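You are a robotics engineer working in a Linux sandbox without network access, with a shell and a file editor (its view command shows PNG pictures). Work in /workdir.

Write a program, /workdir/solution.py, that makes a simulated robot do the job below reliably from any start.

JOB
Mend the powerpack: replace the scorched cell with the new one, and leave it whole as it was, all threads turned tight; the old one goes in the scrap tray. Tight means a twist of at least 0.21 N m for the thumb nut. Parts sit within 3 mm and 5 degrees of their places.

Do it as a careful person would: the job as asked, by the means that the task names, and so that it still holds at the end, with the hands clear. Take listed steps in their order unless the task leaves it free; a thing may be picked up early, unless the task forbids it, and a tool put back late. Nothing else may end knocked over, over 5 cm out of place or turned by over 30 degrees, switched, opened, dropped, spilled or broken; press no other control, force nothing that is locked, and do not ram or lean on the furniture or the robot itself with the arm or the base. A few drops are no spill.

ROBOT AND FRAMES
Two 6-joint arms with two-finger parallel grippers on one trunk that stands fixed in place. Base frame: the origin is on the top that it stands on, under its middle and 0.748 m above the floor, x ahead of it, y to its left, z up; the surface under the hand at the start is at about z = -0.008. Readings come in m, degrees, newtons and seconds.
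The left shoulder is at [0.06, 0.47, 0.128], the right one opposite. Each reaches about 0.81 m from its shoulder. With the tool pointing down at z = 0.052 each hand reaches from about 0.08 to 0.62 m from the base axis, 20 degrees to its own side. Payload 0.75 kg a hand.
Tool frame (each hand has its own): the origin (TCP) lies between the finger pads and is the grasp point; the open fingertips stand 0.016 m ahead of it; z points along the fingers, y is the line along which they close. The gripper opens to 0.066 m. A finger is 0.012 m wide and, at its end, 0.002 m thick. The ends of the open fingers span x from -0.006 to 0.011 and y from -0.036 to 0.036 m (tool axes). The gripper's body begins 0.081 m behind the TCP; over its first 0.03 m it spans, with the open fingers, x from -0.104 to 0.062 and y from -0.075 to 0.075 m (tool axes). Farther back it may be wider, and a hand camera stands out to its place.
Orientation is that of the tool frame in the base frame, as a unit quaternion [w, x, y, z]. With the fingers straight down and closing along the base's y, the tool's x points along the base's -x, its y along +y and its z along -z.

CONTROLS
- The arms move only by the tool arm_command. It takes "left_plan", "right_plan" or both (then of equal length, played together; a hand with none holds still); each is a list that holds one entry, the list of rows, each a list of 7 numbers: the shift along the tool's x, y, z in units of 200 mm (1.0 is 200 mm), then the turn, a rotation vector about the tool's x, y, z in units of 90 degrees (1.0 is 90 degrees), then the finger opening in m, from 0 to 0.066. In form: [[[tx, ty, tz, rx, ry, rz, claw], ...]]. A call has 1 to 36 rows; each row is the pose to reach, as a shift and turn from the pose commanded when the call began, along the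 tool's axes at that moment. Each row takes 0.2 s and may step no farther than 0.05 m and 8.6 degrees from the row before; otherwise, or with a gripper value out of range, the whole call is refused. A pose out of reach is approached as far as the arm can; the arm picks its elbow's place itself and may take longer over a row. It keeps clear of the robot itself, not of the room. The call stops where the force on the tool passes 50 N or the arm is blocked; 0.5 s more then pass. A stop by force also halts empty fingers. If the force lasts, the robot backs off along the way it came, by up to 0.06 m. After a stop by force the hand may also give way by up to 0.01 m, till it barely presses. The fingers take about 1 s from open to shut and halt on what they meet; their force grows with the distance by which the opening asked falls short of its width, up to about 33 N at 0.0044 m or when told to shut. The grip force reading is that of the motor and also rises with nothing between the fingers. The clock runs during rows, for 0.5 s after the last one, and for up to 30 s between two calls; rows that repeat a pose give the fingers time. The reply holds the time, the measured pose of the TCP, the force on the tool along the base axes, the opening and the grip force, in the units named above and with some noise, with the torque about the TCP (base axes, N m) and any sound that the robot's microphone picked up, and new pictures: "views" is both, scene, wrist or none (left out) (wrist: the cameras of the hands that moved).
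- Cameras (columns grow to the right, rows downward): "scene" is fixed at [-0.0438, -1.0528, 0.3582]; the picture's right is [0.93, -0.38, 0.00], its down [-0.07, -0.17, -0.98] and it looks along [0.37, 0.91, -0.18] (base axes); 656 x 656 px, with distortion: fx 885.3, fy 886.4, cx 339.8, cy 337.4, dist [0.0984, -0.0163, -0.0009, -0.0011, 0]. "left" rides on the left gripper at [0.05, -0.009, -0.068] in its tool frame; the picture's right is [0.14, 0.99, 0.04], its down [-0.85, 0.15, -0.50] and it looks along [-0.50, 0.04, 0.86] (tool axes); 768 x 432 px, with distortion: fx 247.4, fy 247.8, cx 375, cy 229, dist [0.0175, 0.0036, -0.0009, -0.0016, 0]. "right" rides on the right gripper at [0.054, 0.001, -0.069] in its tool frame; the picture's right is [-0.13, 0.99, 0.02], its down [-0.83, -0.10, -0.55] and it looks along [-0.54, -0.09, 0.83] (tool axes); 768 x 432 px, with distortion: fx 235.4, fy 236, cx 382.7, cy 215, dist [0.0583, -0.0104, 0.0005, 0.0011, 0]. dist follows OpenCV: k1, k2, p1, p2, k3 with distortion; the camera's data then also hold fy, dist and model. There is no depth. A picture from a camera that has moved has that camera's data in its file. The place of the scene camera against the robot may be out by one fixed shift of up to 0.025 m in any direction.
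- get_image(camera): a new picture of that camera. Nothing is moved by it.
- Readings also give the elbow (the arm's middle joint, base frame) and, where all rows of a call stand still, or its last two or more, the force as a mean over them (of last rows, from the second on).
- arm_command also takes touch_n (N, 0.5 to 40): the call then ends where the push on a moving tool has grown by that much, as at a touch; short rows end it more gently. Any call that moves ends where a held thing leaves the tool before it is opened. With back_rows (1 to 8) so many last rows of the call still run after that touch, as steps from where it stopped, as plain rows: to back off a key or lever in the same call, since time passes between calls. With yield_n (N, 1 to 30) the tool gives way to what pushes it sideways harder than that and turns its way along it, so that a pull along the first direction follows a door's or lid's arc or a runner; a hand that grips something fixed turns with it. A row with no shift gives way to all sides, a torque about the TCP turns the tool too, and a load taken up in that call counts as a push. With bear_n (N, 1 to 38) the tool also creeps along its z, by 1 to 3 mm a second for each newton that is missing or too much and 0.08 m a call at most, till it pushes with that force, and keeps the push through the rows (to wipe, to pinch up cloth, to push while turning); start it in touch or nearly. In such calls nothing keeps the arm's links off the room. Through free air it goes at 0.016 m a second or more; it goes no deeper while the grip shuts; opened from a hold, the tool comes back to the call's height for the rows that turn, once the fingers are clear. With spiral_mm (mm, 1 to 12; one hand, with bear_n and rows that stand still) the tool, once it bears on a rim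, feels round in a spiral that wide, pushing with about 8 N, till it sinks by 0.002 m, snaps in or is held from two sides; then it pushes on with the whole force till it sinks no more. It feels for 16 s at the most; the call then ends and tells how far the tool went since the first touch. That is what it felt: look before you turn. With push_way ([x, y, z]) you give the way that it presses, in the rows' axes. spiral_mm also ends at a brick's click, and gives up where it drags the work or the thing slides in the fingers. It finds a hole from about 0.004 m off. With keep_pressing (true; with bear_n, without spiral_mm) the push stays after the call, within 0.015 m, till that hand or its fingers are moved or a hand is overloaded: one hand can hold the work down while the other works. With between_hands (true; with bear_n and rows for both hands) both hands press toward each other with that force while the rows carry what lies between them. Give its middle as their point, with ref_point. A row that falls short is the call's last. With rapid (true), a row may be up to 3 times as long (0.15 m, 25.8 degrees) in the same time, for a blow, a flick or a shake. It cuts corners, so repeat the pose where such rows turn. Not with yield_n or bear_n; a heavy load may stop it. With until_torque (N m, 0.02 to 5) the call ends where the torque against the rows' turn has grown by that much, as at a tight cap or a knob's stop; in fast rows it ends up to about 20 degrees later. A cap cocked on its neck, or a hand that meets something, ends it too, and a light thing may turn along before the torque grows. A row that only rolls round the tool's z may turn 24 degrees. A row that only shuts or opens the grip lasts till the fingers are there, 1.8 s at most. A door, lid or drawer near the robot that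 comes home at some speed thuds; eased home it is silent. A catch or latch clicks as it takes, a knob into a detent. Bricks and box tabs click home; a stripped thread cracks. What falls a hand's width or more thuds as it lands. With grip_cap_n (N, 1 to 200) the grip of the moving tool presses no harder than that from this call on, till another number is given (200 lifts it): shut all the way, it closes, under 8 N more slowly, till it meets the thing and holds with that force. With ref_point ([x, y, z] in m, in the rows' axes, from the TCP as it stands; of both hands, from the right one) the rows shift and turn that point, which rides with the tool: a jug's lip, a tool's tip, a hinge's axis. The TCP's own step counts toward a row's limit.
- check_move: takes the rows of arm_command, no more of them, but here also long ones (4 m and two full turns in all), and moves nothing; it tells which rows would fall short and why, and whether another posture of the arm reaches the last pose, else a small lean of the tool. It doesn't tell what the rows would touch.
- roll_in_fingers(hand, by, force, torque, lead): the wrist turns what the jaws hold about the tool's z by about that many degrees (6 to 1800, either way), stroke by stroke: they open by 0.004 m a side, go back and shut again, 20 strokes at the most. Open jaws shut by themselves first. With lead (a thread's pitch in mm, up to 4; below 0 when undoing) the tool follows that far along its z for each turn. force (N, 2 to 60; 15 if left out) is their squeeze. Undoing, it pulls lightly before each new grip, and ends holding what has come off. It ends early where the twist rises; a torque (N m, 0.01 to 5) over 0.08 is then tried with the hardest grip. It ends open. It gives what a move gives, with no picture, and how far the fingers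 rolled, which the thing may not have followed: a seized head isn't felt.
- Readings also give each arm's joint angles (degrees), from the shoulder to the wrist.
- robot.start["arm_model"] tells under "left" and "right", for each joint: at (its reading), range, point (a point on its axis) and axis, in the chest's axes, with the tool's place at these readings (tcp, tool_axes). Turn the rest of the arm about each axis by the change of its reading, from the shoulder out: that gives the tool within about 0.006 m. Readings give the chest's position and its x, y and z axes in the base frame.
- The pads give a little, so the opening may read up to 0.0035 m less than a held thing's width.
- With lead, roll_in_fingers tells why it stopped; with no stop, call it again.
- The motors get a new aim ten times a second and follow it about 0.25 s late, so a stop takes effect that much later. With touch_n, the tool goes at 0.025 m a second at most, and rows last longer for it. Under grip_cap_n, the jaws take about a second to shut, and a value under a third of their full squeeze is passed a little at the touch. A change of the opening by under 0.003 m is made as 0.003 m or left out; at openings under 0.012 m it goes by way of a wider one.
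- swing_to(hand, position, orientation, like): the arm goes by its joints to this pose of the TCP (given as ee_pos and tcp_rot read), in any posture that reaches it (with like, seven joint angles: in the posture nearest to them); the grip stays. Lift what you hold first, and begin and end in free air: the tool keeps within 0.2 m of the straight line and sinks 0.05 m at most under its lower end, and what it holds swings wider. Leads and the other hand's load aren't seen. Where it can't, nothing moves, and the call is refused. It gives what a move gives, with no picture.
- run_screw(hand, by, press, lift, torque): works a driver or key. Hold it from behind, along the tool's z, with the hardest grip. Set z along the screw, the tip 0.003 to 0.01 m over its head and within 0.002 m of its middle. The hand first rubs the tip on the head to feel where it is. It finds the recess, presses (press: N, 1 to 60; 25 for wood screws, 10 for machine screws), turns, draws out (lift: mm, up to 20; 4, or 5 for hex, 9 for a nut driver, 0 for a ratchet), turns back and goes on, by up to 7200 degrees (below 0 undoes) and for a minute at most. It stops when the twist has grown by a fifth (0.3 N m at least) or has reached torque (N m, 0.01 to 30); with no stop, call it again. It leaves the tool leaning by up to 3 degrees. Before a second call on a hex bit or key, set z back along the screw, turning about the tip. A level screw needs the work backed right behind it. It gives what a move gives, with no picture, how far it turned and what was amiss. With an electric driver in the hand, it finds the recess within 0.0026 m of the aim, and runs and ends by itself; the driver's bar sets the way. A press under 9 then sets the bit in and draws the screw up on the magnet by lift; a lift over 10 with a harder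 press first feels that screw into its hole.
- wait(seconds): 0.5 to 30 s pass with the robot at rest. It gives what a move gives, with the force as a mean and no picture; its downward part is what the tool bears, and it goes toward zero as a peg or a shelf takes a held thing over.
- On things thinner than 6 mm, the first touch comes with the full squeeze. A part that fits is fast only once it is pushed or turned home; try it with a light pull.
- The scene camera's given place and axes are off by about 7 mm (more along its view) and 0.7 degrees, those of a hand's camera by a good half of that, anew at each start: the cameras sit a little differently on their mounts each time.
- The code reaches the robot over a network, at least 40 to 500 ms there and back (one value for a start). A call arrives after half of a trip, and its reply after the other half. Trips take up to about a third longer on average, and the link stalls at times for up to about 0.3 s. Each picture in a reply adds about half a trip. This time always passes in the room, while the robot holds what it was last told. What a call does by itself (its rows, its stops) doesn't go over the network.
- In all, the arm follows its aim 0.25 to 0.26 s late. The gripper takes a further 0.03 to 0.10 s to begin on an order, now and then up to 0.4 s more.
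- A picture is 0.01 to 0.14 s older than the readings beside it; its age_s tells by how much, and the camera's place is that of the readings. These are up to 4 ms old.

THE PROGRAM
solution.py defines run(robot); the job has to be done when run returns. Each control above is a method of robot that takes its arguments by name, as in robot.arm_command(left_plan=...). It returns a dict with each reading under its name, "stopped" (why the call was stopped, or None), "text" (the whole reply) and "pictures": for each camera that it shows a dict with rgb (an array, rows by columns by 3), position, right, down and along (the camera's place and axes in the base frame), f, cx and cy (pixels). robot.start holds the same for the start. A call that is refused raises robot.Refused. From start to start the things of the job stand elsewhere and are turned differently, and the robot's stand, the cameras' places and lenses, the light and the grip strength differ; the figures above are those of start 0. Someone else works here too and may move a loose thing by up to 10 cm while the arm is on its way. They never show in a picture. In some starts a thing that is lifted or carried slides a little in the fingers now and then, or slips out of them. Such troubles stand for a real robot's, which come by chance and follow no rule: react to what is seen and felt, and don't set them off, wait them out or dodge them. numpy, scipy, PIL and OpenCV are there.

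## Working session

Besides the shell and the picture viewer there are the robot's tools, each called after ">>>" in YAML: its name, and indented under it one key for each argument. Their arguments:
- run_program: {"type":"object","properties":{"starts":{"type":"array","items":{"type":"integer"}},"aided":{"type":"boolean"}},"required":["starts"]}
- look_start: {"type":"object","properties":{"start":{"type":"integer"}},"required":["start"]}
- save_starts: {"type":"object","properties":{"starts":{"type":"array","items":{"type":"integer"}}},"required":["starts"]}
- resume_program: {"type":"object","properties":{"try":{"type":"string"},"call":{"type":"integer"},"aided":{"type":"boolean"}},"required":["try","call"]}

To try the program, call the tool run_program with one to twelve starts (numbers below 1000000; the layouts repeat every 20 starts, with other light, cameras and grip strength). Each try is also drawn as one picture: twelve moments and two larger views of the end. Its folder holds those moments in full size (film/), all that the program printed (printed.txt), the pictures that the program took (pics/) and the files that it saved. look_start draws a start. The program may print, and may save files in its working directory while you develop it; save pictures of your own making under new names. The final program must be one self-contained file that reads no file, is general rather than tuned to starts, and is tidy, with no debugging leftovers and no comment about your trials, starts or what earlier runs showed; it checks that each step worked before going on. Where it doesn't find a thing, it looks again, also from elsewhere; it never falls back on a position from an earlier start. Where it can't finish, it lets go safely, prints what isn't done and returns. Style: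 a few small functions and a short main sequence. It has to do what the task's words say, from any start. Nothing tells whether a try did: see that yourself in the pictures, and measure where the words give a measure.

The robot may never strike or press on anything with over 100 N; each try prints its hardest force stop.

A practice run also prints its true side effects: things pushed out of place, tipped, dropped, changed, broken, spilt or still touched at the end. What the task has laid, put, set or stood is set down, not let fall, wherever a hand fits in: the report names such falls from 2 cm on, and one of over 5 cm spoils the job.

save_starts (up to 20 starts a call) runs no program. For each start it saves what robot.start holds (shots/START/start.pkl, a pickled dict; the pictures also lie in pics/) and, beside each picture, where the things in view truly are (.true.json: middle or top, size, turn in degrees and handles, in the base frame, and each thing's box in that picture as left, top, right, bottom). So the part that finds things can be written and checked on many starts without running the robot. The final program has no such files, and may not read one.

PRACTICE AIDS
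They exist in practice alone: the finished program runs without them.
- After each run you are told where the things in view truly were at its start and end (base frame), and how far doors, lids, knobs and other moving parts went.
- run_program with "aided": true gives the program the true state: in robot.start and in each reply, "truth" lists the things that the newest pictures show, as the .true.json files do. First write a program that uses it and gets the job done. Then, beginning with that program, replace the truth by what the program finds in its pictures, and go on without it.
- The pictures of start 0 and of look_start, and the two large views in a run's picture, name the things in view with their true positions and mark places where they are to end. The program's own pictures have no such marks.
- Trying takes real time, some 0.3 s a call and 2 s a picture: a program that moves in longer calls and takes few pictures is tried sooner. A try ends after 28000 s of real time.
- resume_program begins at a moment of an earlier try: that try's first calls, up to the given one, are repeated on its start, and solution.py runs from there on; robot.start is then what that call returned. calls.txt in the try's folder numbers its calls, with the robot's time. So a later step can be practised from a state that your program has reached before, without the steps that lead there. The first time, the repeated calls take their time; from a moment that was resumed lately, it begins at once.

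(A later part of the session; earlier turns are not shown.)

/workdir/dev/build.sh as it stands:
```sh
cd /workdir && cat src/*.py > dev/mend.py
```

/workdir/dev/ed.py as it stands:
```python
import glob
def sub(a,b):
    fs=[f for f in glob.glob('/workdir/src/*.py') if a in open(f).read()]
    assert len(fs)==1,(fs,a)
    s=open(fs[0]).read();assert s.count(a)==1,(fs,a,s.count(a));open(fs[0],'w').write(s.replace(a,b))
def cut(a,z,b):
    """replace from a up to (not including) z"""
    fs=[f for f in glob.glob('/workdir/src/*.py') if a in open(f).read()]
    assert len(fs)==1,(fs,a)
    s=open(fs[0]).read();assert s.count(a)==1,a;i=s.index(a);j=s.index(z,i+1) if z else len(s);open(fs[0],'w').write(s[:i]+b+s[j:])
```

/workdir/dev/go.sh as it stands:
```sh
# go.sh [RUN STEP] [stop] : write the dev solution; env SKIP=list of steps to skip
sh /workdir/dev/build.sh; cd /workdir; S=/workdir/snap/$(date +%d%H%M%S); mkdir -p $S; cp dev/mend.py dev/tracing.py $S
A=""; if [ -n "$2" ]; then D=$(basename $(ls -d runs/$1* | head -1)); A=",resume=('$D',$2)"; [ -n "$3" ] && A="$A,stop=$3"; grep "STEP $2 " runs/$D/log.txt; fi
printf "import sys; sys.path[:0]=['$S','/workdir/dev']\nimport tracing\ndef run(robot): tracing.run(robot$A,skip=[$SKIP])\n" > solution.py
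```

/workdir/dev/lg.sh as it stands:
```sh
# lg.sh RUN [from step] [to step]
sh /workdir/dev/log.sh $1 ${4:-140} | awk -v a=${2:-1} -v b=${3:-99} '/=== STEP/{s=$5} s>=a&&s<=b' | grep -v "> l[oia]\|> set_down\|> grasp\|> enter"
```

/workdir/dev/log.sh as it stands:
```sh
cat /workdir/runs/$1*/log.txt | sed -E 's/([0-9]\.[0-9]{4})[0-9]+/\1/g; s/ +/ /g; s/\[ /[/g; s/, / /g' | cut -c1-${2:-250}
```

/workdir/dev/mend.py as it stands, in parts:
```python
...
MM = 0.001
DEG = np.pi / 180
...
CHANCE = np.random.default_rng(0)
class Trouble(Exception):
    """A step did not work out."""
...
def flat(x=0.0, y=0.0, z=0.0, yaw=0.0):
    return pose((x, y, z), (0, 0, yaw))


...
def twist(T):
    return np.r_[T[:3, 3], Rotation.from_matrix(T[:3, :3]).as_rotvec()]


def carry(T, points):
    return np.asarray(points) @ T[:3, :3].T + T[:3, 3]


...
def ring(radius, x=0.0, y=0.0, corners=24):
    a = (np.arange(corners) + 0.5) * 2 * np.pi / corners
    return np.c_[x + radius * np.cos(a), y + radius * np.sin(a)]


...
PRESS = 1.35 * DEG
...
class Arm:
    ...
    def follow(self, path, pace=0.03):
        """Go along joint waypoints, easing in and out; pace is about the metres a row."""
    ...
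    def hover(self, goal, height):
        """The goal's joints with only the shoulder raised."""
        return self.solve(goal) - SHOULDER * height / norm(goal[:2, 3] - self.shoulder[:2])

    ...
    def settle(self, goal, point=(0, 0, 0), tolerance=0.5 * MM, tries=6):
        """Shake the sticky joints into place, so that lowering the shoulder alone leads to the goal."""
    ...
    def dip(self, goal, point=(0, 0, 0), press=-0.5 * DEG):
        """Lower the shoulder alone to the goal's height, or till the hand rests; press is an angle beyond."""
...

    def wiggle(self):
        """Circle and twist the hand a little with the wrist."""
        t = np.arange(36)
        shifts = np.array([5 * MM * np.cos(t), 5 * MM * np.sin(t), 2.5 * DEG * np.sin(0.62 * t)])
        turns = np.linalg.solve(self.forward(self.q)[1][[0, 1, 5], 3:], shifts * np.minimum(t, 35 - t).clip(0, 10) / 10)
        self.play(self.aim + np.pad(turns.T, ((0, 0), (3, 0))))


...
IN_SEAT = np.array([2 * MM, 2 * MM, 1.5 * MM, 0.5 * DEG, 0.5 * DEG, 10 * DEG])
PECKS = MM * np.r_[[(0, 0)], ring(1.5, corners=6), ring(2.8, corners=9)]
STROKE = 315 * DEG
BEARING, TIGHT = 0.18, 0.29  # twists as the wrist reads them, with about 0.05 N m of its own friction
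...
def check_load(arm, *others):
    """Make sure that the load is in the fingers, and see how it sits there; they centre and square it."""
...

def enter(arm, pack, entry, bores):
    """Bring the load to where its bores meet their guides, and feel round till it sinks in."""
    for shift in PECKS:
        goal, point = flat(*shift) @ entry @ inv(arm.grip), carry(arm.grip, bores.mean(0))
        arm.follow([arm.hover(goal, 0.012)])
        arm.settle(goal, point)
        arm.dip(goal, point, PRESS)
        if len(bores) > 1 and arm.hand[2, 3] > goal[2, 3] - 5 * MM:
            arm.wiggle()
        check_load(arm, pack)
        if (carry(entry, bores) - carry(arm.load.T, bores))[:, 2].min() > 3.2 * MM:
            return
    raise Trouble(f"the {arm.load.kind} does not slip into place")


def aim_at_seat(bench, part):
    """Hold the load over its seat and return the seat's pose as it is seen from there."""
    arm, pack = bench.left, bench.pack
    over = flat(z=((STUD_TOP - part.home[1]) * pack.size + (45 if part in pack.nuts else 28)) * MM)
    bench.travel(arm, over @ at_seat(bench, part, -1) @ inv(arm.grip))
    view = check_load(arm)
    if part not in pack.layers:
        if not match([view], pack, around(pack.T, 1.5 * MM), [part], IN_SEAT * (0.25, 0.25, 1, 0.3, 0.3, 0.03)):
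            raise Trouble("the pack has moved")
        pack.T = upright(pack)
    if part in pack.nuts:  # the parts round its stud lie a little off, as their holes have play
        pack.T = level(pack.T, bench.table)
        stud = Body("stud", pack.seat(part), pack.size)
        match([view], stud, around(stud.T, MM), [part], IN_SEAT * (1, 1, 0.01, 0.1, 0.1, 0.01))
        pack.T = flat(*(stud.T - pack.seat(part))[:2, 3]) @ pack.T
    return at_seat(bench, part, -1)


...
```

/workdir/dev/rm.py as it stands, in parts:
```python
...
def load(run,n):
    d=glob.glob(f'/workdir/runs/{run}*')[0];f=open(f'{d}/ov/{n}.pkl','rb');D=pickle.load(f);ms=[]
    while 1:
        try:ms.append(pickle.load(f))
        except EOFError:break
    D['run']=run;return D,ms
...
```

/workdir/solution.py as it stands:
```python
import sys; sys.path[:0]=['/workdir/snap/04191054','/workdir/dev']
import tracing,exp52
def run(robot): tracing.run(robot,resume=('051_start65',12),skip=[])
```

>>> resume_program:
  try: "051_start65"
  call: 324
  aided: true

```text
start 65: the program ran to its end; ended at 1328 s after 168 calls; force stops 0; side effects: pack pad is still touched; picture: runs/052_start65/film.png
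truly, at the start (base frame, m): powerpack base middle [0.187, 0.163, 0.063], turned -20.0 degrees; cell middle [0.219, -0.055, 0.03], turned 176.0 degrees; pack hood middle [0.187, 0.163, 0.058], turned -20.0 degrees; carrying handle middle [0.187, 0.163, 0.127], turned -20.0 degrees; thumb nut middle [0.102, 0.195, 0.126], turned -20.0 degrees; thumb nut middle [0.273, 0.131, 0.128], turned -80.0 degrees; pack scrap top [0.33, -0.115, 0.0], turned 12.0 degrees; leaflet middle [0.529, 0.058, 0.136], turned -82.0 degrees
truly, at the end (base frame, m): powerpack base middle [0.185, 0.159, 0.063], turned -23.0 degrees; cell middle [0.126, 0.184, 0.04], turned -23.0 degrees; cell middle [0.15, 0.174, 0.04], turned 42.0 degrees; cell middle [0.174, 0.164, 0.04], turned -23.0 degrees; cell middle [0.197, 0.154, 0.04], turned -23.0 degrees; cell middle [0.22, 0.144, 0.04], turned -24.0 degrees; cell middle [0.245, 0.134, 0.04], turned -23.0 degrees; contact bar middle [0.185, 0.159, 0.078], turned -23.0 degrees; spacer pad middle [0.182, 0.163, 0.136], turned -22.0 degrees; charging board middle [0.322, 0.511, 0.003], turned 30.0 degrees; pack hood middle [0.403, 0.36, 0.047], turned 0.0 degrees; scorched cell middle [0.331, -0.112, 0.034], turned 75.0 degrees; pack scrap top [0.33, -0.115, 0.0], turned 12.0 degrees; scrap tray middle [0.33, -0.115, 0.01], turned 12.0 degrees; leaflet middle [0.529, 0.058, 0.136], turned -82.0 degrees
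(0, 0, 0) 0.25 [ 0.7 -0.4] [11.  -0.6] pitch-3
(0, 0, 0) 0.5 [ 4.6 -0.4] [15.3 -0.6] pitch-7
(2.5, 0, 0) 0.25 [-0.4 -0.7] [-0.3 -0.5] pitch-7
(2.5, 0, 0) 0.5 [-0.1 -0.5] [-0.3 -0.5] pitch-7
(-2.5, 0, 0) 0.25 [ 0.3 -0.6] [14.2 -0.6] pitch-11
(-2.5, 0, 0) 0.5 [ 4.5 -0.6] [10.6 -0.5] pitch-13
(0, 2.5, 0) 0.25 [-0.1 -0.9] [ 4.9 10.3] pitch-11
(0, 2.5, 0) 0.5 [ 0.2 -0.9] [7.8 6.1] pitch-10
(0, -2.5, 0) 0.25 [-0.1 -0.6] [-0.5 10.5] pitch-6
(0, -2.5, 0) 0.5 [-0.6  2.9] [-0.8 11.5] pitch-2
(0, 0, 1.3) 0.25 [-0.6  0.9] [-1.  10.7] pitch3
(0, 0, 1.3) 0.5 [-0.8  4. ] [-1.2 10.5] pitch7
(0, 0, -1.3) 0.25 [-0.8 -0.4] [-0.6 12.1] pitch12
(0, 0, -1.3) 0.5 [-0.5  2.1] [-0.6 11.3] pitch16
(1.5, 1.5, 0.8) 0.25 [-0.5 -0.6] [-0.6 11.9] pitch21
(1.5, 1.5, 0.8) 0.5 [-0.5 -0.2] [-0.4 12.8] pitch26
(-1.5, 1.5, -0.8) 0.25 [-0.5 -1.1] [-0.6 -1.1] pitch26
(-1.5, 1.5, -0.8) 0.5 [-0.8 -1. ] [-0.7 -1.1] pitch27
dev abort
```

```bash
cd /workdir/dev; python - <<'E'
from ed import *
cut("def enter(arm, pack, entry, bores):","def aim_at_seat",'''def peck(arm, pack, entry, bores):
    """Set the load lightly on its guides, and tell which of its bores sink onto them."""
    goal, point = entry @ inv(arm.grip), carry(arm.grip, bores.mean(0))
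    arm.follow([arm.hover(goal, 0.012)])
    arm.settle(goal, point)
    arm.dip(goal, point, PRESS * (0.8 if len(bores) > 1 else 1))
    check_load(arm, pack)
    return (carry(entry, bores) - carry(arm.load.T, bores))[:, 2] > 2.8 * MM


def enter(arm, pack, entry, bores):
    """Feel for the guides; each try that fails tells something of where they stand."""
    errors = CHANCE.normal(size=(600, 4)) * (1.6 * MM, 1.6 * MM, 0, 0.7 * DEG * (len(bores) > 1))
    entries = [entry] + [entry @ flat(*error) for error in errors]
    places = np.array([carry(T, bores) for T in entries])
    fits = 0.03 + 0.85 * np.exp(-(norm(places[:, None] - places, axis=-1) / (1.3 * MM)) ** 4)
    odds, best = np.ones(len(entries)), 0
    for _ in range(12):
        sunk = peck(arm, pack, entries[best], bores)
        if sunk.all():
            return
        odds *= np.where(sunk, fits[best], 1 - fits[best]).prod(1)
        best = np.argmax(fits.prod(2) @ odds)
    raise Trouble(f"the {arm.load.kind} does not slip into place")


''')
sub("PECKS = MM * np.r_[[(0, 0)], ring(1.5, corners=6), ring(2.8, corners=9)]\n","")
cut("\n    def wiggle(self):","\n\n\n","")
E
tail -5 ../src/40_arm.py | cat -A | cut -c1-60
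cat > exp52.py <<'E'
import mend,tracing,numpy as np
from mend import *
en,pk=mend.enter,mend.peck;E0=[0];L=[]
def peck(arm,pack,entry,bores):
    r=pk(arm,pack,entry,bores);d=(carry(entry,bores)-carry(arm.load.T,bores))[:,2]*1e3
    L.append(f'{(twist(inv(E0[0])@entry)/tracing.U)[[0,1,5]]}{d.round().astype(int)}'.replace('  ',' '));return r
def enter(arm,pack,entry,bores):
    E0[0]=entry
    for off in [(0,0,0),(0,0,0),(2,0,0),(-2,0,0),(0,2,0),(0,-2,0),(0,0,1),(0,0,-1)]:
        L.clear()
        try:en(arm,pack,entry@flat(off[0]*MM,off[1]*MM,0,off[2]*DEG),bores)
        except Trouble as e:print(e)
        print(len(L),*L,f'pitch{arm.grip[0,2]/DEG:.0f}')
    raise tracing.Abort
mend.enter=enter;mend.peck=peck
E
sh go.sh 051_start65 12; sed -i 's/^import tracing/import tracing,exp52/' ../solution.py
```

```text
                return$
            start, end = end, end + missing$
$
$
$
[324 p87]  === STEP 12 put_on pad t912 cpu99
```

>>> resume_program:
  try: "051_start65"
  call: 324
  aided: true

```text
start 65: the program ran to its end; ended at 1093 s after 92 calls; force stops 0; side effects: pack pad is still touched; picture: runs/053_start65/film.png
truly, at the start (base frame, m): powerpack base middle [0.187, 0.163, 0.063], turned -20.0 degrees; cell middle [0.219, -0.055, 0.03], turned 176.0 degrees; pack hood middle [0.187, 0.163, 0.058], turned -20.0 degrees; carrying handle middle [0.187, 0.163, 0.127], turned -20.0 degrees; thumb nut middle [0.102, 0.195, 0.126], turned -20.0 degrees; thumb nut middle [0.273, 0.131, 0.128], turned -80.0 degrees; pack scrap top [0.33, -0.115, 0.0], turned 12.0 degrees; leaflet middle [0.529, 0.058, 0.136], turned -82.0 degrees
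truly, at the end (base frame, m): powerpack base middle [0.184, 0.163, 0.063], turned -21.0 degrees; cell middle [0.123, 0.187, 0.04], turned -21.0 degrees; cell middle [0.147, 0.178, 0.04], turned 44.0 degrees; cell middle [0.172, 0.168, 0.04], turned -21.0 degrees; cell middle [0.196, 0.159, 0.04], turned -21.0 degrees; cell middle [0.22, 0.15, 0.04], turned -21.0 degrees; cell middle [0.245, 0.14, 0.04], turned -21.0 degrees; contact bar middle [0.183, 0.163, 0.078], turned -21.0 degrees; spacer pad middle [0.185, 0.163, 0.13], turned -21.0 degrees; charging board middle [0.322, 0.511, 0.003], turned 30.0 degrees; pack hood middle [0.403, 0.36, 0.047], turned 0.0 degrees; scorched cell middle [0.331, -0.112, 0.034], turned 75.0 degrees; pack scrap top [0.33, -0.115, 0.0], turned 12.0 degrees; scrap tray middle [0.33, -0.115, 0.01], turned 12.0 degrees; leaflet middle [0.529, 0.058, 0.136], turned -82.0 degrees
1 [ 0. 0. -0.][8 5] pitch0
1 [ 0. 0. -0.][6 5] pitch0
2 [ 2. 0. -0.][0 0] [0.6 1.3 0.4][7 4] pitch0
1 [-2. 0. -0.][7 5] pitch0
1 [ 0. 2. -0.][6 4] pitch0
6 [ 0. -2. -0.][0 0] [ 0.9 -3.6 -0. ][0 0] [-1.9 -3.1 -0. ][0 0] [ 2.1 -1.  0.1][0 0] [-1.3 -0.3 0.3][0 0] [ 0.2 0.8 -0.1][7 5] pitch0
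4 [0. 0. 1.][10 -1] [-0.3 0.6 0.6][ 1 -1] [ 0.6 -0.6 1.5][11 -1] [1.3 1. 0.5][9 6] pitch-6
3 [ 0. 0. -1.][ 0 10] [-0. -0.8 -1.4][0 9] [-0.1 1.1 -0.3][6 4] pitch2
dev abort
```

```bash
cd /workdir; sh dev/build.sh; cp dev/mend.py solution.py; cd dev; export OMP_NUM_THREADS=1 OPENBLAS_NUM_THREADS=1; (nice python dry.py "range(20)" "[1,2]" 0.05 0.02 > /tmp/dry1.txt 2>&1 &)
```

```text
(no output)
```

>>> run_program:
  starts: [60]

```text
start 60: the program ran to its end; ended at 1515 s after 586 calls; force stops 0; side effects: none; picture: runs/054_start60/film.png
truly, at the start (base frame, m): powerpack base middle [0.36, 0.121, 0.056], turned -78.0 degrees; cell middle [0.404, -0.053, 0.024], turned 66.0 degrees; pack hood middle [0.36, 0.121, 0.051], turned -78.0 degrees; carrying handle middle [0.36, 0.121, 0.118], turned -78.0 degrees; thumb nut middle [0.341, 0.207, 0.117], turned -78.0 degrees; thumb nut middle [0.379, 0.035, 0.117], turned -78.0 degrees; pack scrap top [0.503, -0.176, -0.005], turned -84.0 degrees; mug middle [0.134, -0.137, 0.039], turned 141.0 degrees; scrap tray middle [0.503, -0.176, 0.006], turned -84.0 degrees; leaflet middle [0.62, 0.21, 0.118], turned -72.0 degrees
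truly, at the end (base frame, m): powerpack base middle [0.359, 0.123, 0.056], turned -78.0 degrees; pack hood middle [0.359, 0.123, 0.051], turned -78.0 degrees; carrying handle middle [0.359, 0.122, 0.118], turned -78.0 degrees; thumb nut middle [0.341, 0.209, 0.117], turned -76.0 degrees; thumb nut middle [0.378, 0.037, 0.117], turned -88.0 degrees; scorched cell middle [0.514, -0.174, 0.028], turned -166.0 degrees; pack scrap top [0.503, -0.176, -0.005], turned -84.0 degrees; mug middle [0.134, -0.137, 0.039], turned 141.0 degrees
```

```bash
cd /workdir; sh dev/go.sh
```

```text
(no output)
```

>>> run_program:
  starts: [63,66,68,72,77]
  aided: true

```text
start 63: the program ran to its end; ended at 1513 s after 588 calls; force stops 0; side effects: none; picture: runs/055_start63/film.png
truly, at the start (base frame, m): powerpack base middle [0.294, 0.137, 0.058], turned -103.0 degrees; cell middle [0.22, -0.336, 0.024], turned 164.0 degrees; pack hood middle [0.294, 0.137, 0.052], turned -103.0 degrees; carrying handle middle [0.294, 0.137, 0.121], turned -103.0 degrees; thumb nut middle [0.314, 0.226, 0.121], turned -103.0 degrees; thumb nut middle [0.273, 0.048, 0.121], turned -126.0 degrees; pack scrap top [0.322, -0.155, -0.006], turned 146.0 degrees; scrap tray middle [0.322, -0.155, 0.005], turned 146.0 degrees; leaflet middle [0.521, 0.004, 0.123], turned -84.0 degrees
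truly, at the end (base frame, m): powerpack base middle [0.291, 0.139, 0.058], turned -104.0 degrees; pack hood middle [0.291, 0.14, 0.052], turned -104.0 degrees; carrying handle middle [0.291, 0.138, 0.121], turned -104.0 degrees; thumb nut middle [0.313, 0.228, 0.121], turned 50.0 degrees; thumb nut middle [0.27, 0.05, 0.121], turned 30.0 degrees; scorched cell middle [0.326, -0.149, 0.028], turned -56.0 degrees; pack scrap top [0.324, -0.153, -0.006], turned 146.0 degrees; scrap tray middle [0.324, -0.153, 0.005], turned 146.0 degrees

start 66: the program ran to its end; ended at 1602 s after 660 calls; force stops 0; side effects: none; picture: runs/055_start66/film.png
truly, at the start (base frame, m): powerpack base middle [0.205, 0.097, 0.063], turned -30.0 degrees; cell middle [0.061, -0.053, 0.03], turned 154.0 degrees; pack hood middle [0.205, 0.097, 0.057], turned -30.0 degrees; carrying handle middle [0.205, 0.097, 0.124], turned -30.0 degrees; thumb nut middle [0.128, 0.14, 0.125], turned 70.0 degrees; thumb nut middle [0.282, 0.053, 0.123], turned -30.0 degrees; leaflet middle [0.444, 0.046, 0.123], turned -89.0 degrees
truly, at the end (base frame, m): powerpack base middle [0.203, 0.098, 0.063], turned -29.0 degrees; pack hood middle [0.203, 0.098, 0.057], turned -30.0 degrees; carrying handle middle [0.204, 0.097, 0.124], turned -30.0 degrees; thumb nut middle [0.126, 0.141, 0.123], turned -72.0 degrees; thumb nut middle [0.281, 0.054, 0.123], turned 164.0 degrees; scorched cell middle [0.183, -0.072, 0.034], turned -79.0 degrees
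put on board: the fingers do not get round the board

start 68: the program ran to its end; ended at 1537 s after 579 calls; force stops 0; side effects: none; picture: runs/055_start68/film.png
truly, at the start (base frame, m): powerpack base middle [0.308, 0.099, 0.063], turned -65.0 degrees; cell middle [0.202, -0.23, 0.028], turned 117.0 degrees; pack hood middle [0.308, 0.099, 0.057], turned -65.0 degrees; carrying handle middle [0.308, 0.099, 0.128], turned -65.0 degrees; thumb nut middle [0.269, 0.184, 0.128], turned -139.0 degrees; thumb nut middle [0.348, 0.013, 0.129], turned -85.0 degrees; pack scrap top [0.141, 0.039, -0.003], turned 92.0 degrees; leaflet middle [0.506, 0.027, 0.118], turned -92.0 degrees; scrap tray middle [0.141, 0.039, 0.008], turned 92.0 degrees; mug middle [-0.046, -0.174, 0.041], turned -179.0 degrees
truly, at the end (base frame, m): powerpack base middle [0.304, 0.098, 0.063], turned -66.0 degrees; pack hood middle [0.304, 0.099, 0.057], turned -66.0 degrees; carrying handle middle [0.305, 0.098, 0.128], turned -66.0 degrees; thumb nut middle [0.266, 0.184, 0.128], turned -88.0 degrees; thumb nut middle [0.343, 0.012, 0.128], turned -2.0 degrees; scorched cell middle [0.142, 0.034, 0.032], turned 92.0 degrees; pack scrap top [0.141, 0.039, -0.003], turned 92.0 degrees

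start 72: the program ran to its end; ended at 1639 s after 645 calls; force stops 0; side effects: none; picture: runs/055_start72/film.png
truly, at the start (base frame, m): powerpack base middle [0.292, 0.136, 0.059], turned -10.0 degrees; cell middle [0.054, -0.295, 0.025], turned -134.0 degrees; pack hood middle [0.292, 0.136, 0.053], turned -10.0 degrees; carrying handle middle [0.292, 0.136, 0.124], turned -10.0 degrees; thumb nut middle [0.2, 0.152, 0.123], turned -10.0 degrees; thumb nut middle [0.384, 0.12, 0.123], turned -10.0 degrees; pack scrap top [0.265, -0.021, -0.006], turned 93.0 degrees
truly, at the end (base frame, m): powerpack base middle [0.291, 0.139, 0.059], turned -9.0 degrees; pack hood middle [0.29, 0.139, 0.053], turned -9.0 degrees; carrying handle middle [0.291, 0.138, 0.124], turned -9.0 degrees; thumb nut middle [0.199, 0.153, 0.123], turned 137.0 degrees; thumb nut middle [0.383, 0.124, 0.123], turned 163.0 degrees; scorched cell middle [0.266, -0.024, 0.029], turned 113.0 degrees; pack scrap top [0.265, -0.021, -0.006], turned 93.0 degrees

start 77: the program ran to its end; ended at 1548 s after 575 calls; force stops 0; side effects: none; picture: runs/055_start77/film.png
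truly, at the start (base frame, m): powerpack base middle [0.316, -0.011, 0.06], turned -98.0 degrees; cell middle [0.073, -0.294, 0.025], turned 7.0 degrees; pack hood middle [0.316, -0.011, 0.054], turned -98.0 degrees; carrying handle middle [0.316, -0.011, 0.126], turned -98.0 degrees; thumb nut middle [0.328, 0.083, 0.127], turned 132.0 degrees; thumb nut middle [0.303, -0.104, 0.125], turned -98.0 degrees; pack scrap top [0.177, -0.03, -0.006], turned 123.0 degrees; scrap tray middle [0.177, -0.03, 0.005], turned 123.0 degrees; leaflet middle [0.579, -0.003, 0.121], turned -96.0 degrees; mug middle [-0.016, -0.24, 0.038], turned 174.0 degrees
truly, at the end (base frame, m): powerpack base middle [0.312, -0.012, 0.06], turned -99.0 degrees; pack hood middle [0.312, -0.011, 0.054], turned -99.0 degrees; carrying handle middle [0.312, -0.012, 0.126], turned -99.0 degrees; thumb nut middle [0.326, 0.082, 0.125], turned -115.0 degrees; thumb nut middle [0.297, -0.105, 0.125], turned 7.0 degrees; scorched cell middle [0.18, -0.036, 0.029], turned -76.0 degrees; pack scrap top [0.177, -0.03, -0.006], turned 123.0 degrees
fit new cell: the cell has moved
```

```bash
cd /workdir; python dev/sum.py 055 | cut -c1-150; grep FAIL /tmp/dry1.txt | tr -s ' ' | sed 's/least.*\] \[\x27/[/' | cut -c1-200; wc -l /tmp/dry1.txt
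```

```text
## 055_start63
[66 p30] 2 take_off nut t179 tq 0.03
[103 p34] 3 take_off nut t303 tq 0.03
[225 p58] 9 scrap_old_cell t657 LOW{'pack': 0.56, 'old cell': 0.45} x1.7..2.6 z4.2..13.3 p-24.4..-0.2
[267 p70] 10 fit_new_cell t760 LOW{'pack': 0.47}
[362 p92] 13 put_on board t990 pecks4 wig0
[423 p107] 15 put_on handle t1119 pecks2 wig0
[448 p114] 16 put_on nut t1170 LOW{'pack': 0.61} tq 0.02 0.19 0.36 0.42 free-342 max0.08 x0.4..0.7 z8.7..11.6 p-2.6..0.3
[516 p122] 17 put_on nut t1331 LOW{'pack': 0.61} tq 0.05 0.01 0.19 0.43 free-345 max0.08
[588 p131]  END t1513 cpu120
## 055_start66
[77 p32] 2 take_off nut t198 tq 0.11
[118 p36] 3 take_off nut t330 tq 0.13
[236 p60] 9 scrap_old_cell t675 LOW{'old cell': 0.49}
[261 p68] 10 fit_new_cell t730 LOW{'cell': 0.48} x3.3..4.9 z3.6..7.4 p-39.4..0.8
[352 p90] 13 put_on board t937 [360 p93] the fingers do not get round the board seek1
[397 p105] 14 put_on hood t1045 pecks3 wig0
[434 p113] 15 put_on handle t1122 pecks3 wig0
[465 p121] 16 put_on nut t1186 tq 0.08 0.11 0.38 0.42 free-673 max0.11
[551 p129] 17 put_on nut t1366 tq 0.08 0.07 0.29 0.41 free-674 max0.1
[635 p137] 18 put_pack_back t1545 LOW{'pack': 0.59}
[660 p142]  END t1602 cpu145
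## 055_start68
[82 p32] 2 take_off nut t222 tq 0.07 x-0.6..-0.3 z11.2..11.6 p1.2..1.2
[120 p36] 3 take_off nut t350 tq 0.12
[210 p52] 7 take_off pad t622 x3.4..3.4 z4.7..4.7 p0.6..0.7
[243 p60] 9 scrap_old_cell t714 LOW{'old cell': 0.52, 'tray': 0.47}
[272 p68] 10 fit_new_cell t791 LOW{'pack': 0.58}
[369 p90] 13 put_on board t1025 pecks5 wig0
[460 p112] 16 put_on nut t1221 tq 0.09 0.14 0.42 0.47 free-85 max0.1
[512 p120] 17 put_on nut t1361 tq 0.06 0.18 0.32 0.43 free-77 max0.09
[579 p131]  END t1537 cpu119
## 055_start72
[64 p29] 1 bring_pack_into_reach t150 LOW{'pack': 0.61}
[79 p32] 2 take_off nut t213 tq 0.12
[117 p36] 3 take_off nut t345 tq 0.12
[157 p40] 4 take_off handle t485 LOW{'handle': 0.49}
[172 p44] 5 take_off hood t520 x3.5..4.8 z8.0..12.1 p-0.7..-0.7
[247 p60] 9 scrap_old_cell t709 LOW{'old cell': 0.41}
[279 p69] 10 fit_new_cell t790 LOW{'pack': 0.6, 'cell': 0.54}
[430 p103] 15 put_on handle t1150 pecks3 wig0
[458 p111] 16 put_on nut t1204 LOW{'pack': 0.59, 'nut': 0.44} tq 0.13 0.11 0.27 0.46 free-767 max0.15
[551 p119] 17 put_on nut t1408 tq 0.03 0.19 0.35 0.4 free-351 max0.12
[628 p127] 18 put_pack_back t1597 LOW{'pack': 0.61}
[645 p130]  END t1638 cpu122
## 055_start77
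[77 p32] 2 take_off nut t210 LOW{'nut': 0.0} tq 0.1
[115 p36] 3 take_off nut t339 LOW{'nut': 0.53} tq 0.06
[235 p60] 9 scrap_old_cell t682 LOW{'old cell': 0.44}
[258 p68] 10 fit_new_cell t733 LOW{'cell': 0.0} x2.2..3.1 z6.3..13.3 p-40.7..0.9 [266 p71] the cell has moved seek1
[366 p96] 13 put_on board t1004 pecks2 wig0
[423 p109] 15 put_on handle t1127 pecks2 wig0
[451 p116] 16 put_on nut t1184 tq 0.09 0.17 0.24 0.43 free-35 max0.1
[501 p124] 17 put_on nut t1339 tq 0.03 0.19 0.35 0.46 free-40 max0.11
[575 p135]  END t1548 cpu139
8 1 FAIL 32s rows 1610 looks 71 [put on board: there is no room for the hand'] 1 [('board', 90, array([377., 69.]))]
11 1 FAIL 48s rows 812 looks 32 [take off bar: there is no room for the hand'] 1 [('bar', -90, array([210., 67.]))]
13 1 FAIL 27s rows 396 looks 16 [take off handle: there is no room for the hand'] 1 [('handle', 90, array([255., 271.]))]
14 1 FAIL 10s rows 1280 looks 56 [put on bar: there is no room for the hand'] 1 [('bar', -90, array([453., 118.]))]
16 1 FAIL 27s rows 414 looks 18 [take off handle: there is no room for the hand'] 1 [('handle', 90, array([467., 288.]))]
1 2 FAIL 65s rows 2491 looks 105 [put on handle: there is no room for the hand'] 3 [('handle', 0, array([127., 133.]))]
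5 2 FAIL 48s rows 1656 looks 75 [put on handle: there is no room for the hand'] 1 [('handle', -90, array([364., 423.]))]
13 2 FAIL 10s rows 701 looks 27 [take off pad: there is no room for the hand'] 1 [('pad', 90, array([304., 382.]))]
14 2 FAIL 46s rows 1826 looks 75 [put on handle: there is no room for the hand'] 1 [('handle', 90, array([367., 568.]))]
16 2 FAIL 42s rows 2450 looks 88 [scrap old cell: the old cell is not in the tray'] 4 [('cell', 90, array([351., -7.]))]
48 /tmp/dry1.txt
```

```bash
cd /workdir; for r in runs/05[15]*; do echo $r $(grep -o "s[01]\.[0-9]*" $r/log.txt | tail -1) $(grep stroke $r/log.txt | tail -1 | grep -o "free [-0-9]*"); done; sh dev/lg.sh 055_start72 16 16 130 | tr -s ' ' | cut -c1-110 | grep -v "stroke -18\|settle"; sh dev/lg.sh 055_start77 2 2 130 | tr -s ' ' | cut -c1-110 | grep -v "stroke\|settle";  for s in 63 68 66; do sh dev/lg.sh 055_start$s 13 13 130 | tr -s ' ' | cut -c1-110 | grep -v "check_load\|settle"; done
```

```text
runs/051_start62 s1.021 free -575
runs/051_start65 s1.037 free -602
runs/055_start63 s1.044 free -345
runs/055_start66 s1.007 free -674
runs/055_start68 s1.072 free -77
runs/055_start72 s1.063 free -351
runs/055_start77 s1.076 free -40
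[458 p111] === STEP 16 put_on nut t1204 cpu107
[460 p112] match pack 0.80 c0.81 d [-0.3 0.5 0.3 0.4 0.2 0. ] err[0.8 6.3 2.1] tilt0 
[462 p113] match nut 0.82 c1.00 d [-0.2 0.6 -0.4 0. -0. -2. ] err[-4.8 7.8 1.9] tilt0 
[464 p114] match nut 0.89 c1.00 d [-0.1 -0.1 -0.6 -0. 0. 0.5] err[-4.8 7.7 1.4] tilt0 
[468 p114] dip [-0.2 -0.3 -1.4 0.1 0.1 0. ] lag-0.20
[469 p114] set_claw gap 0.0274
[471 p115] match nut 0.74 c0.61 d [-0.1 -0. -0.9 -0.1 0.5 0. ] err[-4.6 7.8 1. ] tilt5 
[471 p115] check_load x0.3 z7.7 pitch-0.3
[473 p116] match nut 0.44 c1.00 d [-0.8 -0.1 -3.1 0. 2. -0. ] err[1.4 2.7 4.6] tilt4 
[473 p116] check_load x0.7 z10.8 pitch-2.2
[473 p116] match pack 0.59 c0.75 d [-0.2 -0.2 -0.6 -0.1 -0.2 -0. ] err[0.7 5.7 1.6] tilt0 
[473 p116] match stud 0.67 c0.00 d [1. -0.7 -0. 0. -0. 0. ] 
[478 p116] dip [-0.6 -0.7 -5.7 0.8 -0. -0. ] lag0.36
[479 p117] match nut 0.61 c1.00 d [-0.4 -0.1 0.3 0.1 1.6 -0. ] err[0.8 2.2 3.4] tilt0 
[479 p117] check_load x0.7 z10.5 pitch-3.8
[480 p117] stroke -315 tq 0.04 free 1591 [183.1 151. 144.5 135.6] gap 0.0279 lag[0.2 -0.5]
[484 p118] match pack 0.69 c0.52 d [-0.9 2.3 0.1 0.6 0.2 0. ] err[0.7 6.5 1.7] tilt0 
[486 p119] match nut 0.78 c1.00 d [-1. -0.5 7.2 -0.1 -0.1 14.3] err[1. 3.7 3.9] tilt0 
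[492 p119] dip [-1. -0.2 -2.5 0.1 -0.1 -0.3] lag-0.05
[493 p119] set_claw gap 0.0274
[494 p119] stroke -1591 tq 0.06 free 1279 [182.2 152.4 135.3 137.1] gap 0.0274 lag[-0.9 -0.7]
[496 p119] stroke -1279 tq 0.05 free 964 [182.5 153. 134.7 136.8] gap 0.0274 lag[-1.1 -0.3]
[498 p119] stroke -964 tq 0.04 free 649 [182.7 153.6 134.6 137. ] gap 0.0274 lag[-1.3 -0.4]
[500 p119] stroke -649 tq 0.0 free 334 [182.4 153. 134.4 136.6] gap 0.0286 lag[-1.3 -0.1]
[502 p119] stroke -334 tq 0.05 free 19 [183. 154.1 134.2 137.1] gap 0.0286 lag[-1.5 -0.8]
[504 p119] stroke -19 tq 0.09 free 0 [177.9 153.1 134.2 72.5] gap 0.028 lag[-1.5 -0.8]
[550 p119] stroke -12 tq 0.46 free -767 [178.6 153.8 134.1 -63.1] gap 0.0286 lag[-0.9 -1.6]
[77 p32] === STEP 2 take_off nut t210 cpu63
[77 p32] spot [420. 480. -6.2 -0. -0. -90. ]
[79 p33] match pack 0.76 c0.65 d [-1. -0.4 -0.2 -0.1 0.3 -0. ] err[-4.3 -2.1 2.8] tilt0 
[81 p34] match nut 0.89 c1.00 d [-0.2 -0.5 0.4 0. 0.1 9.3] err[-3.5 -1.9 3.9] tilt0 
[85 p34] dip [0.1 0.3 -1.1 0.4 -0.1 -0. ] lag-0.46
[86 p34] set_claw gap 0.0277
[108 p34] slide [-0.4 0.8 1.4 -0. -0. 0.1] lag-0.96
[109 p35] match nut 0.36 c1.00 d [-0.5 0.1 -1.6 0. -0.1 -0.1] err[-4.6 -2.7 2.9] tilt0 
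[109 p35] check_load x0.5 z9.0 pitch0.3
[112 p36] match nut 0.00 c1.00 d [-0. -0. 0. 0. -0. 0.] err[-2.5 -0.8 4.3] tilt7 
[112 p36] check_load x0.5 z9.0 pitch0.3
[114 p36] dip [-0.5 0.6 -0.6 0.1 0.1 0.1] lag1.24
[362 p92] === STEP 13 put_on board t990 cpu100
[364 p93] match pack 0.95 c1.00 d [-0. 0.4 0.1 0.2 -0. 0.1] err[-12.9 -3.7 0.4] tilt0 
[366 p94] match board 0.72 c0.67 d [0.6 -0.4 -0.5 -0. 0.1 0.3] err[-11.4 -3.1 -0.2] tilt0 
[368 p95] match board 0.77 c0.70 d [-0.4 0.3 0.8 0.1 0.2 0.1] err[-11.8 -2.8 0.4] tilt0 
[373 p95] dip [0.2 -1.8 2.2 -0.4 -0.1 -0. ] lag1.07
[374 p95] set_claw gap 0.0403
[376 p96] match board 0.84 c0.34 d [0.1 0.2 0.4 0.2 0. -0.1] err[-11.2 -2. 0.8] tilt8 
[378 p97] match board 0.83 c0.50 d [-0. 0.1 0. 0.2 -0. -0. ] err[-12. -4.2 0.5] tilt1 
[380 p97] dip [0.1 0.7 -0.8 0. 0.1 -0.1] lag1.04
[381 p98] match board 0.83 c0.50 d [0. 0.1 0.1 0.3 -0.2 -0. ] err[-11.9 -4.8 -0.3] tilt0 
[385 p98] dip [0.4 -1.2 -0.9 -0.1 0.2 0. ] lag0.55
[386 p99] match board 0.84 c0.50 d [0. 0.1 0. 0.2 -0.2 -0. ] err[-12.1 -5.2 -0.7] tilt0 
[388 p99] dip [-0. 0.2 -7.7 1. 0.3 0.1] lag-0.14
[389 p100] match board 0.85 c0.41 d [0.1 0.1 0.4 0.3 -5.5 -0.2] err[-11.8 -4.7 0. ] tilt4 
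[391 p100] dip [0.2 -0.5 -8.3 1.4 0.6 0.1] lag-0.51
[392 p101] match board 0.83 c0.40 d [0. 0.1 -0. 0.3 -0.1 -0.2] err[-12.6 -4.7 0.2] tilt2 
[393 p101] slide [-0. -1. -0.7 0.1 0. -0. ] lag-1.55
[394 p101] dip [-0.1 -0.7 -0.8 0.8 0.5 0. ] lag1.28
[369 p90] === STEP 13 put_on board t1025 cpu96
[371 p91] match pack 0.94 c1.00 d [-0.5 -0.8 -0.4 -0.4 0. 0. ] err[5. 3.8 1.1] tilt0 
[373 p92] match board 0.74 c0.64 d [0.2 1.3 -1.3 0.1 0.1 0.1] err[3.4 4.1 0.4] tilt0 
[375 p93] match board 0.78 c0.70 d [-0.3 -0.1 0. -0. 0.3 0.1] err[3.1 4. 0.2] tilt0 
[386 p93] dip [0.2 -1.6 1.5 -0.3 -0.2 -0.1] lag0.76
[387 p93] set_claw gap 0.0421
[389 p94] match board 0.76 c0.35 d [-0.1 0.1 0.5 -0.1 0.2 -0. ] err[2.3 3.7 1.3] tilt6 
[391 p95] match board 0.80 c0.50 d [0. 0.1 -0.1 -0.1 -0.1 -0. ] err[4.9 3.8 3.2] tilt0 
[393 p95] dip [0.2 1.5 0.3 0.1 -0. -0.2] lag1.05
[394 p96] match board 0.80 c0.53 d [0. 0.1 0.1 -0. -0.2 -0. ] err[4.7 3.3 2.4] tilt0 
[397 p96] dip [0.5 -1.1 0.3 -0.1 0.4 0.1] lag0.86
[398 p97] match board 0.80 c0.51 d [0. 0.1 0. -0. -0.1 -0. ] err[4.6 3.9 2.4] tilt0 
[402 p97] dip [0.3 -0.5 0.3 0.1 0.2 -0.1] lag0.89
[403 p98] match board 0.80 c0.43 d [-0. 0.1 0.1 -0.1 -0.2 -0. ] err[5.3 3.3 2.5] tilt0 
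[407 p98] dip [-0.4 -0.6 0.4 0.3 0.4 0. ] lag0.88
[408 p99] match board 0.80 c0.42 d [0. 0.1 0. -0.2 -0.4 -0. ] err[4.9 3.2 2.4] tilt0 
[411 p99] dip [0.4 -0.4 -9.2 1.1 1.1 0.2] lag-0.33
[412 p100] match board 0.80 c0.46 d [0. 0.1 0. -0.1 -0. -0. ] err[4.8 3.1 2.6] tilt1 
[413 p100] slide [-0.2 -0.7 0.3 0. 0. -0.1] lag-0.48
[414 p100] dip [-0. -0.8 0.2 0.6 0.3 0. ] lag1.44
[352 p90] === STEP 13 put_on board t937 cpu111
[354 p91] match pack 0.94 c1.00 d [0.2 -1.1 0.1 -0.4 0.1 0. ] err[2.4 2.1 2.8] tilt0 
[356 p92] match board 0.79 c0.80 d [-0.2 -0.1 -0.1 0. 0.1 0.2] err[-0.3 2.1 3. ] tilt0 
[358 p93] match board 0.80 c0.75 d [0.1 -0.2 -0.9 0.2 0. 0. ] err[-0.1 1.8 2.2] tilt0 
[360 p93] dip [3.6 -4.5 12.3 -1.9 -1.8 0.1] lag2.10
[360 p93] TROUBLE in grasp the fingers do not get round the board
[360 p93] SAID put on board: the fingers do not get round the board
[362 p94] match pack 0.94 c1.00 d [-0.2 -0.9 -0. -0.5 0.1 0. ] err[2.5 2.2 2.8] tilt0 
[362 p94] > seek board t960
[368 p97] match board 0.71 c0.71 d [-41.9 -44.3 3.7 178. -0.9 -0.3] err[1.1 2.1 -7.8] tilt0 mytilt178
[375 p100] match board 0.63 c0.66 d [-0.1 0.7 3.6 -177.6 0. 0.4] err[1. 1.5 2.1] tilt0 mytilt0
[377 p101] match board 0.78 c0.80 d [-0.7 -0. -0.3 -0.1 0. -0.1] err[0.3 1.5 2.8] tilt0 
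[379 p102] match board 0.79 c0.75 d [0.3 -0.1 -0.5 0. 0.1 0. ] err[0.6 1.3 2.3] tilt0 
[386 p102] dip [0.4 -1. 1.4 -0. -0.4 -0.2] lag0.86
[387 p102] set_claw gap 0.039
[389 p103] match board 0.82 c0.30 d [-0. -0.1 -0.4 -0.1 -0.2 0.1] err[0.4 1.9 1.2] tilt8 
[391 p104] match board 0.83 c0.30 d [-0. -0.1 0.1 -0.1 0. 0.2] err[1.5 1.9 2.4] tilt1 
[393 p104] dip [-0.8 0. -10.5 1.4 0.5 0.1] lag-0.33
[394 p105] match board 0.85 c0.30 d [-0. -0.1 0. -0.1 0. 0.1] err[2.1 1.3 2.7] tilt2 
[395 p105] slide [-0.9 -0.2 0.4 0. 0.1 0. ] lag-0.29
[396 p105] dip [-0.6 -0.5 -1. 1. 0.4 0. ] lag1.21
```

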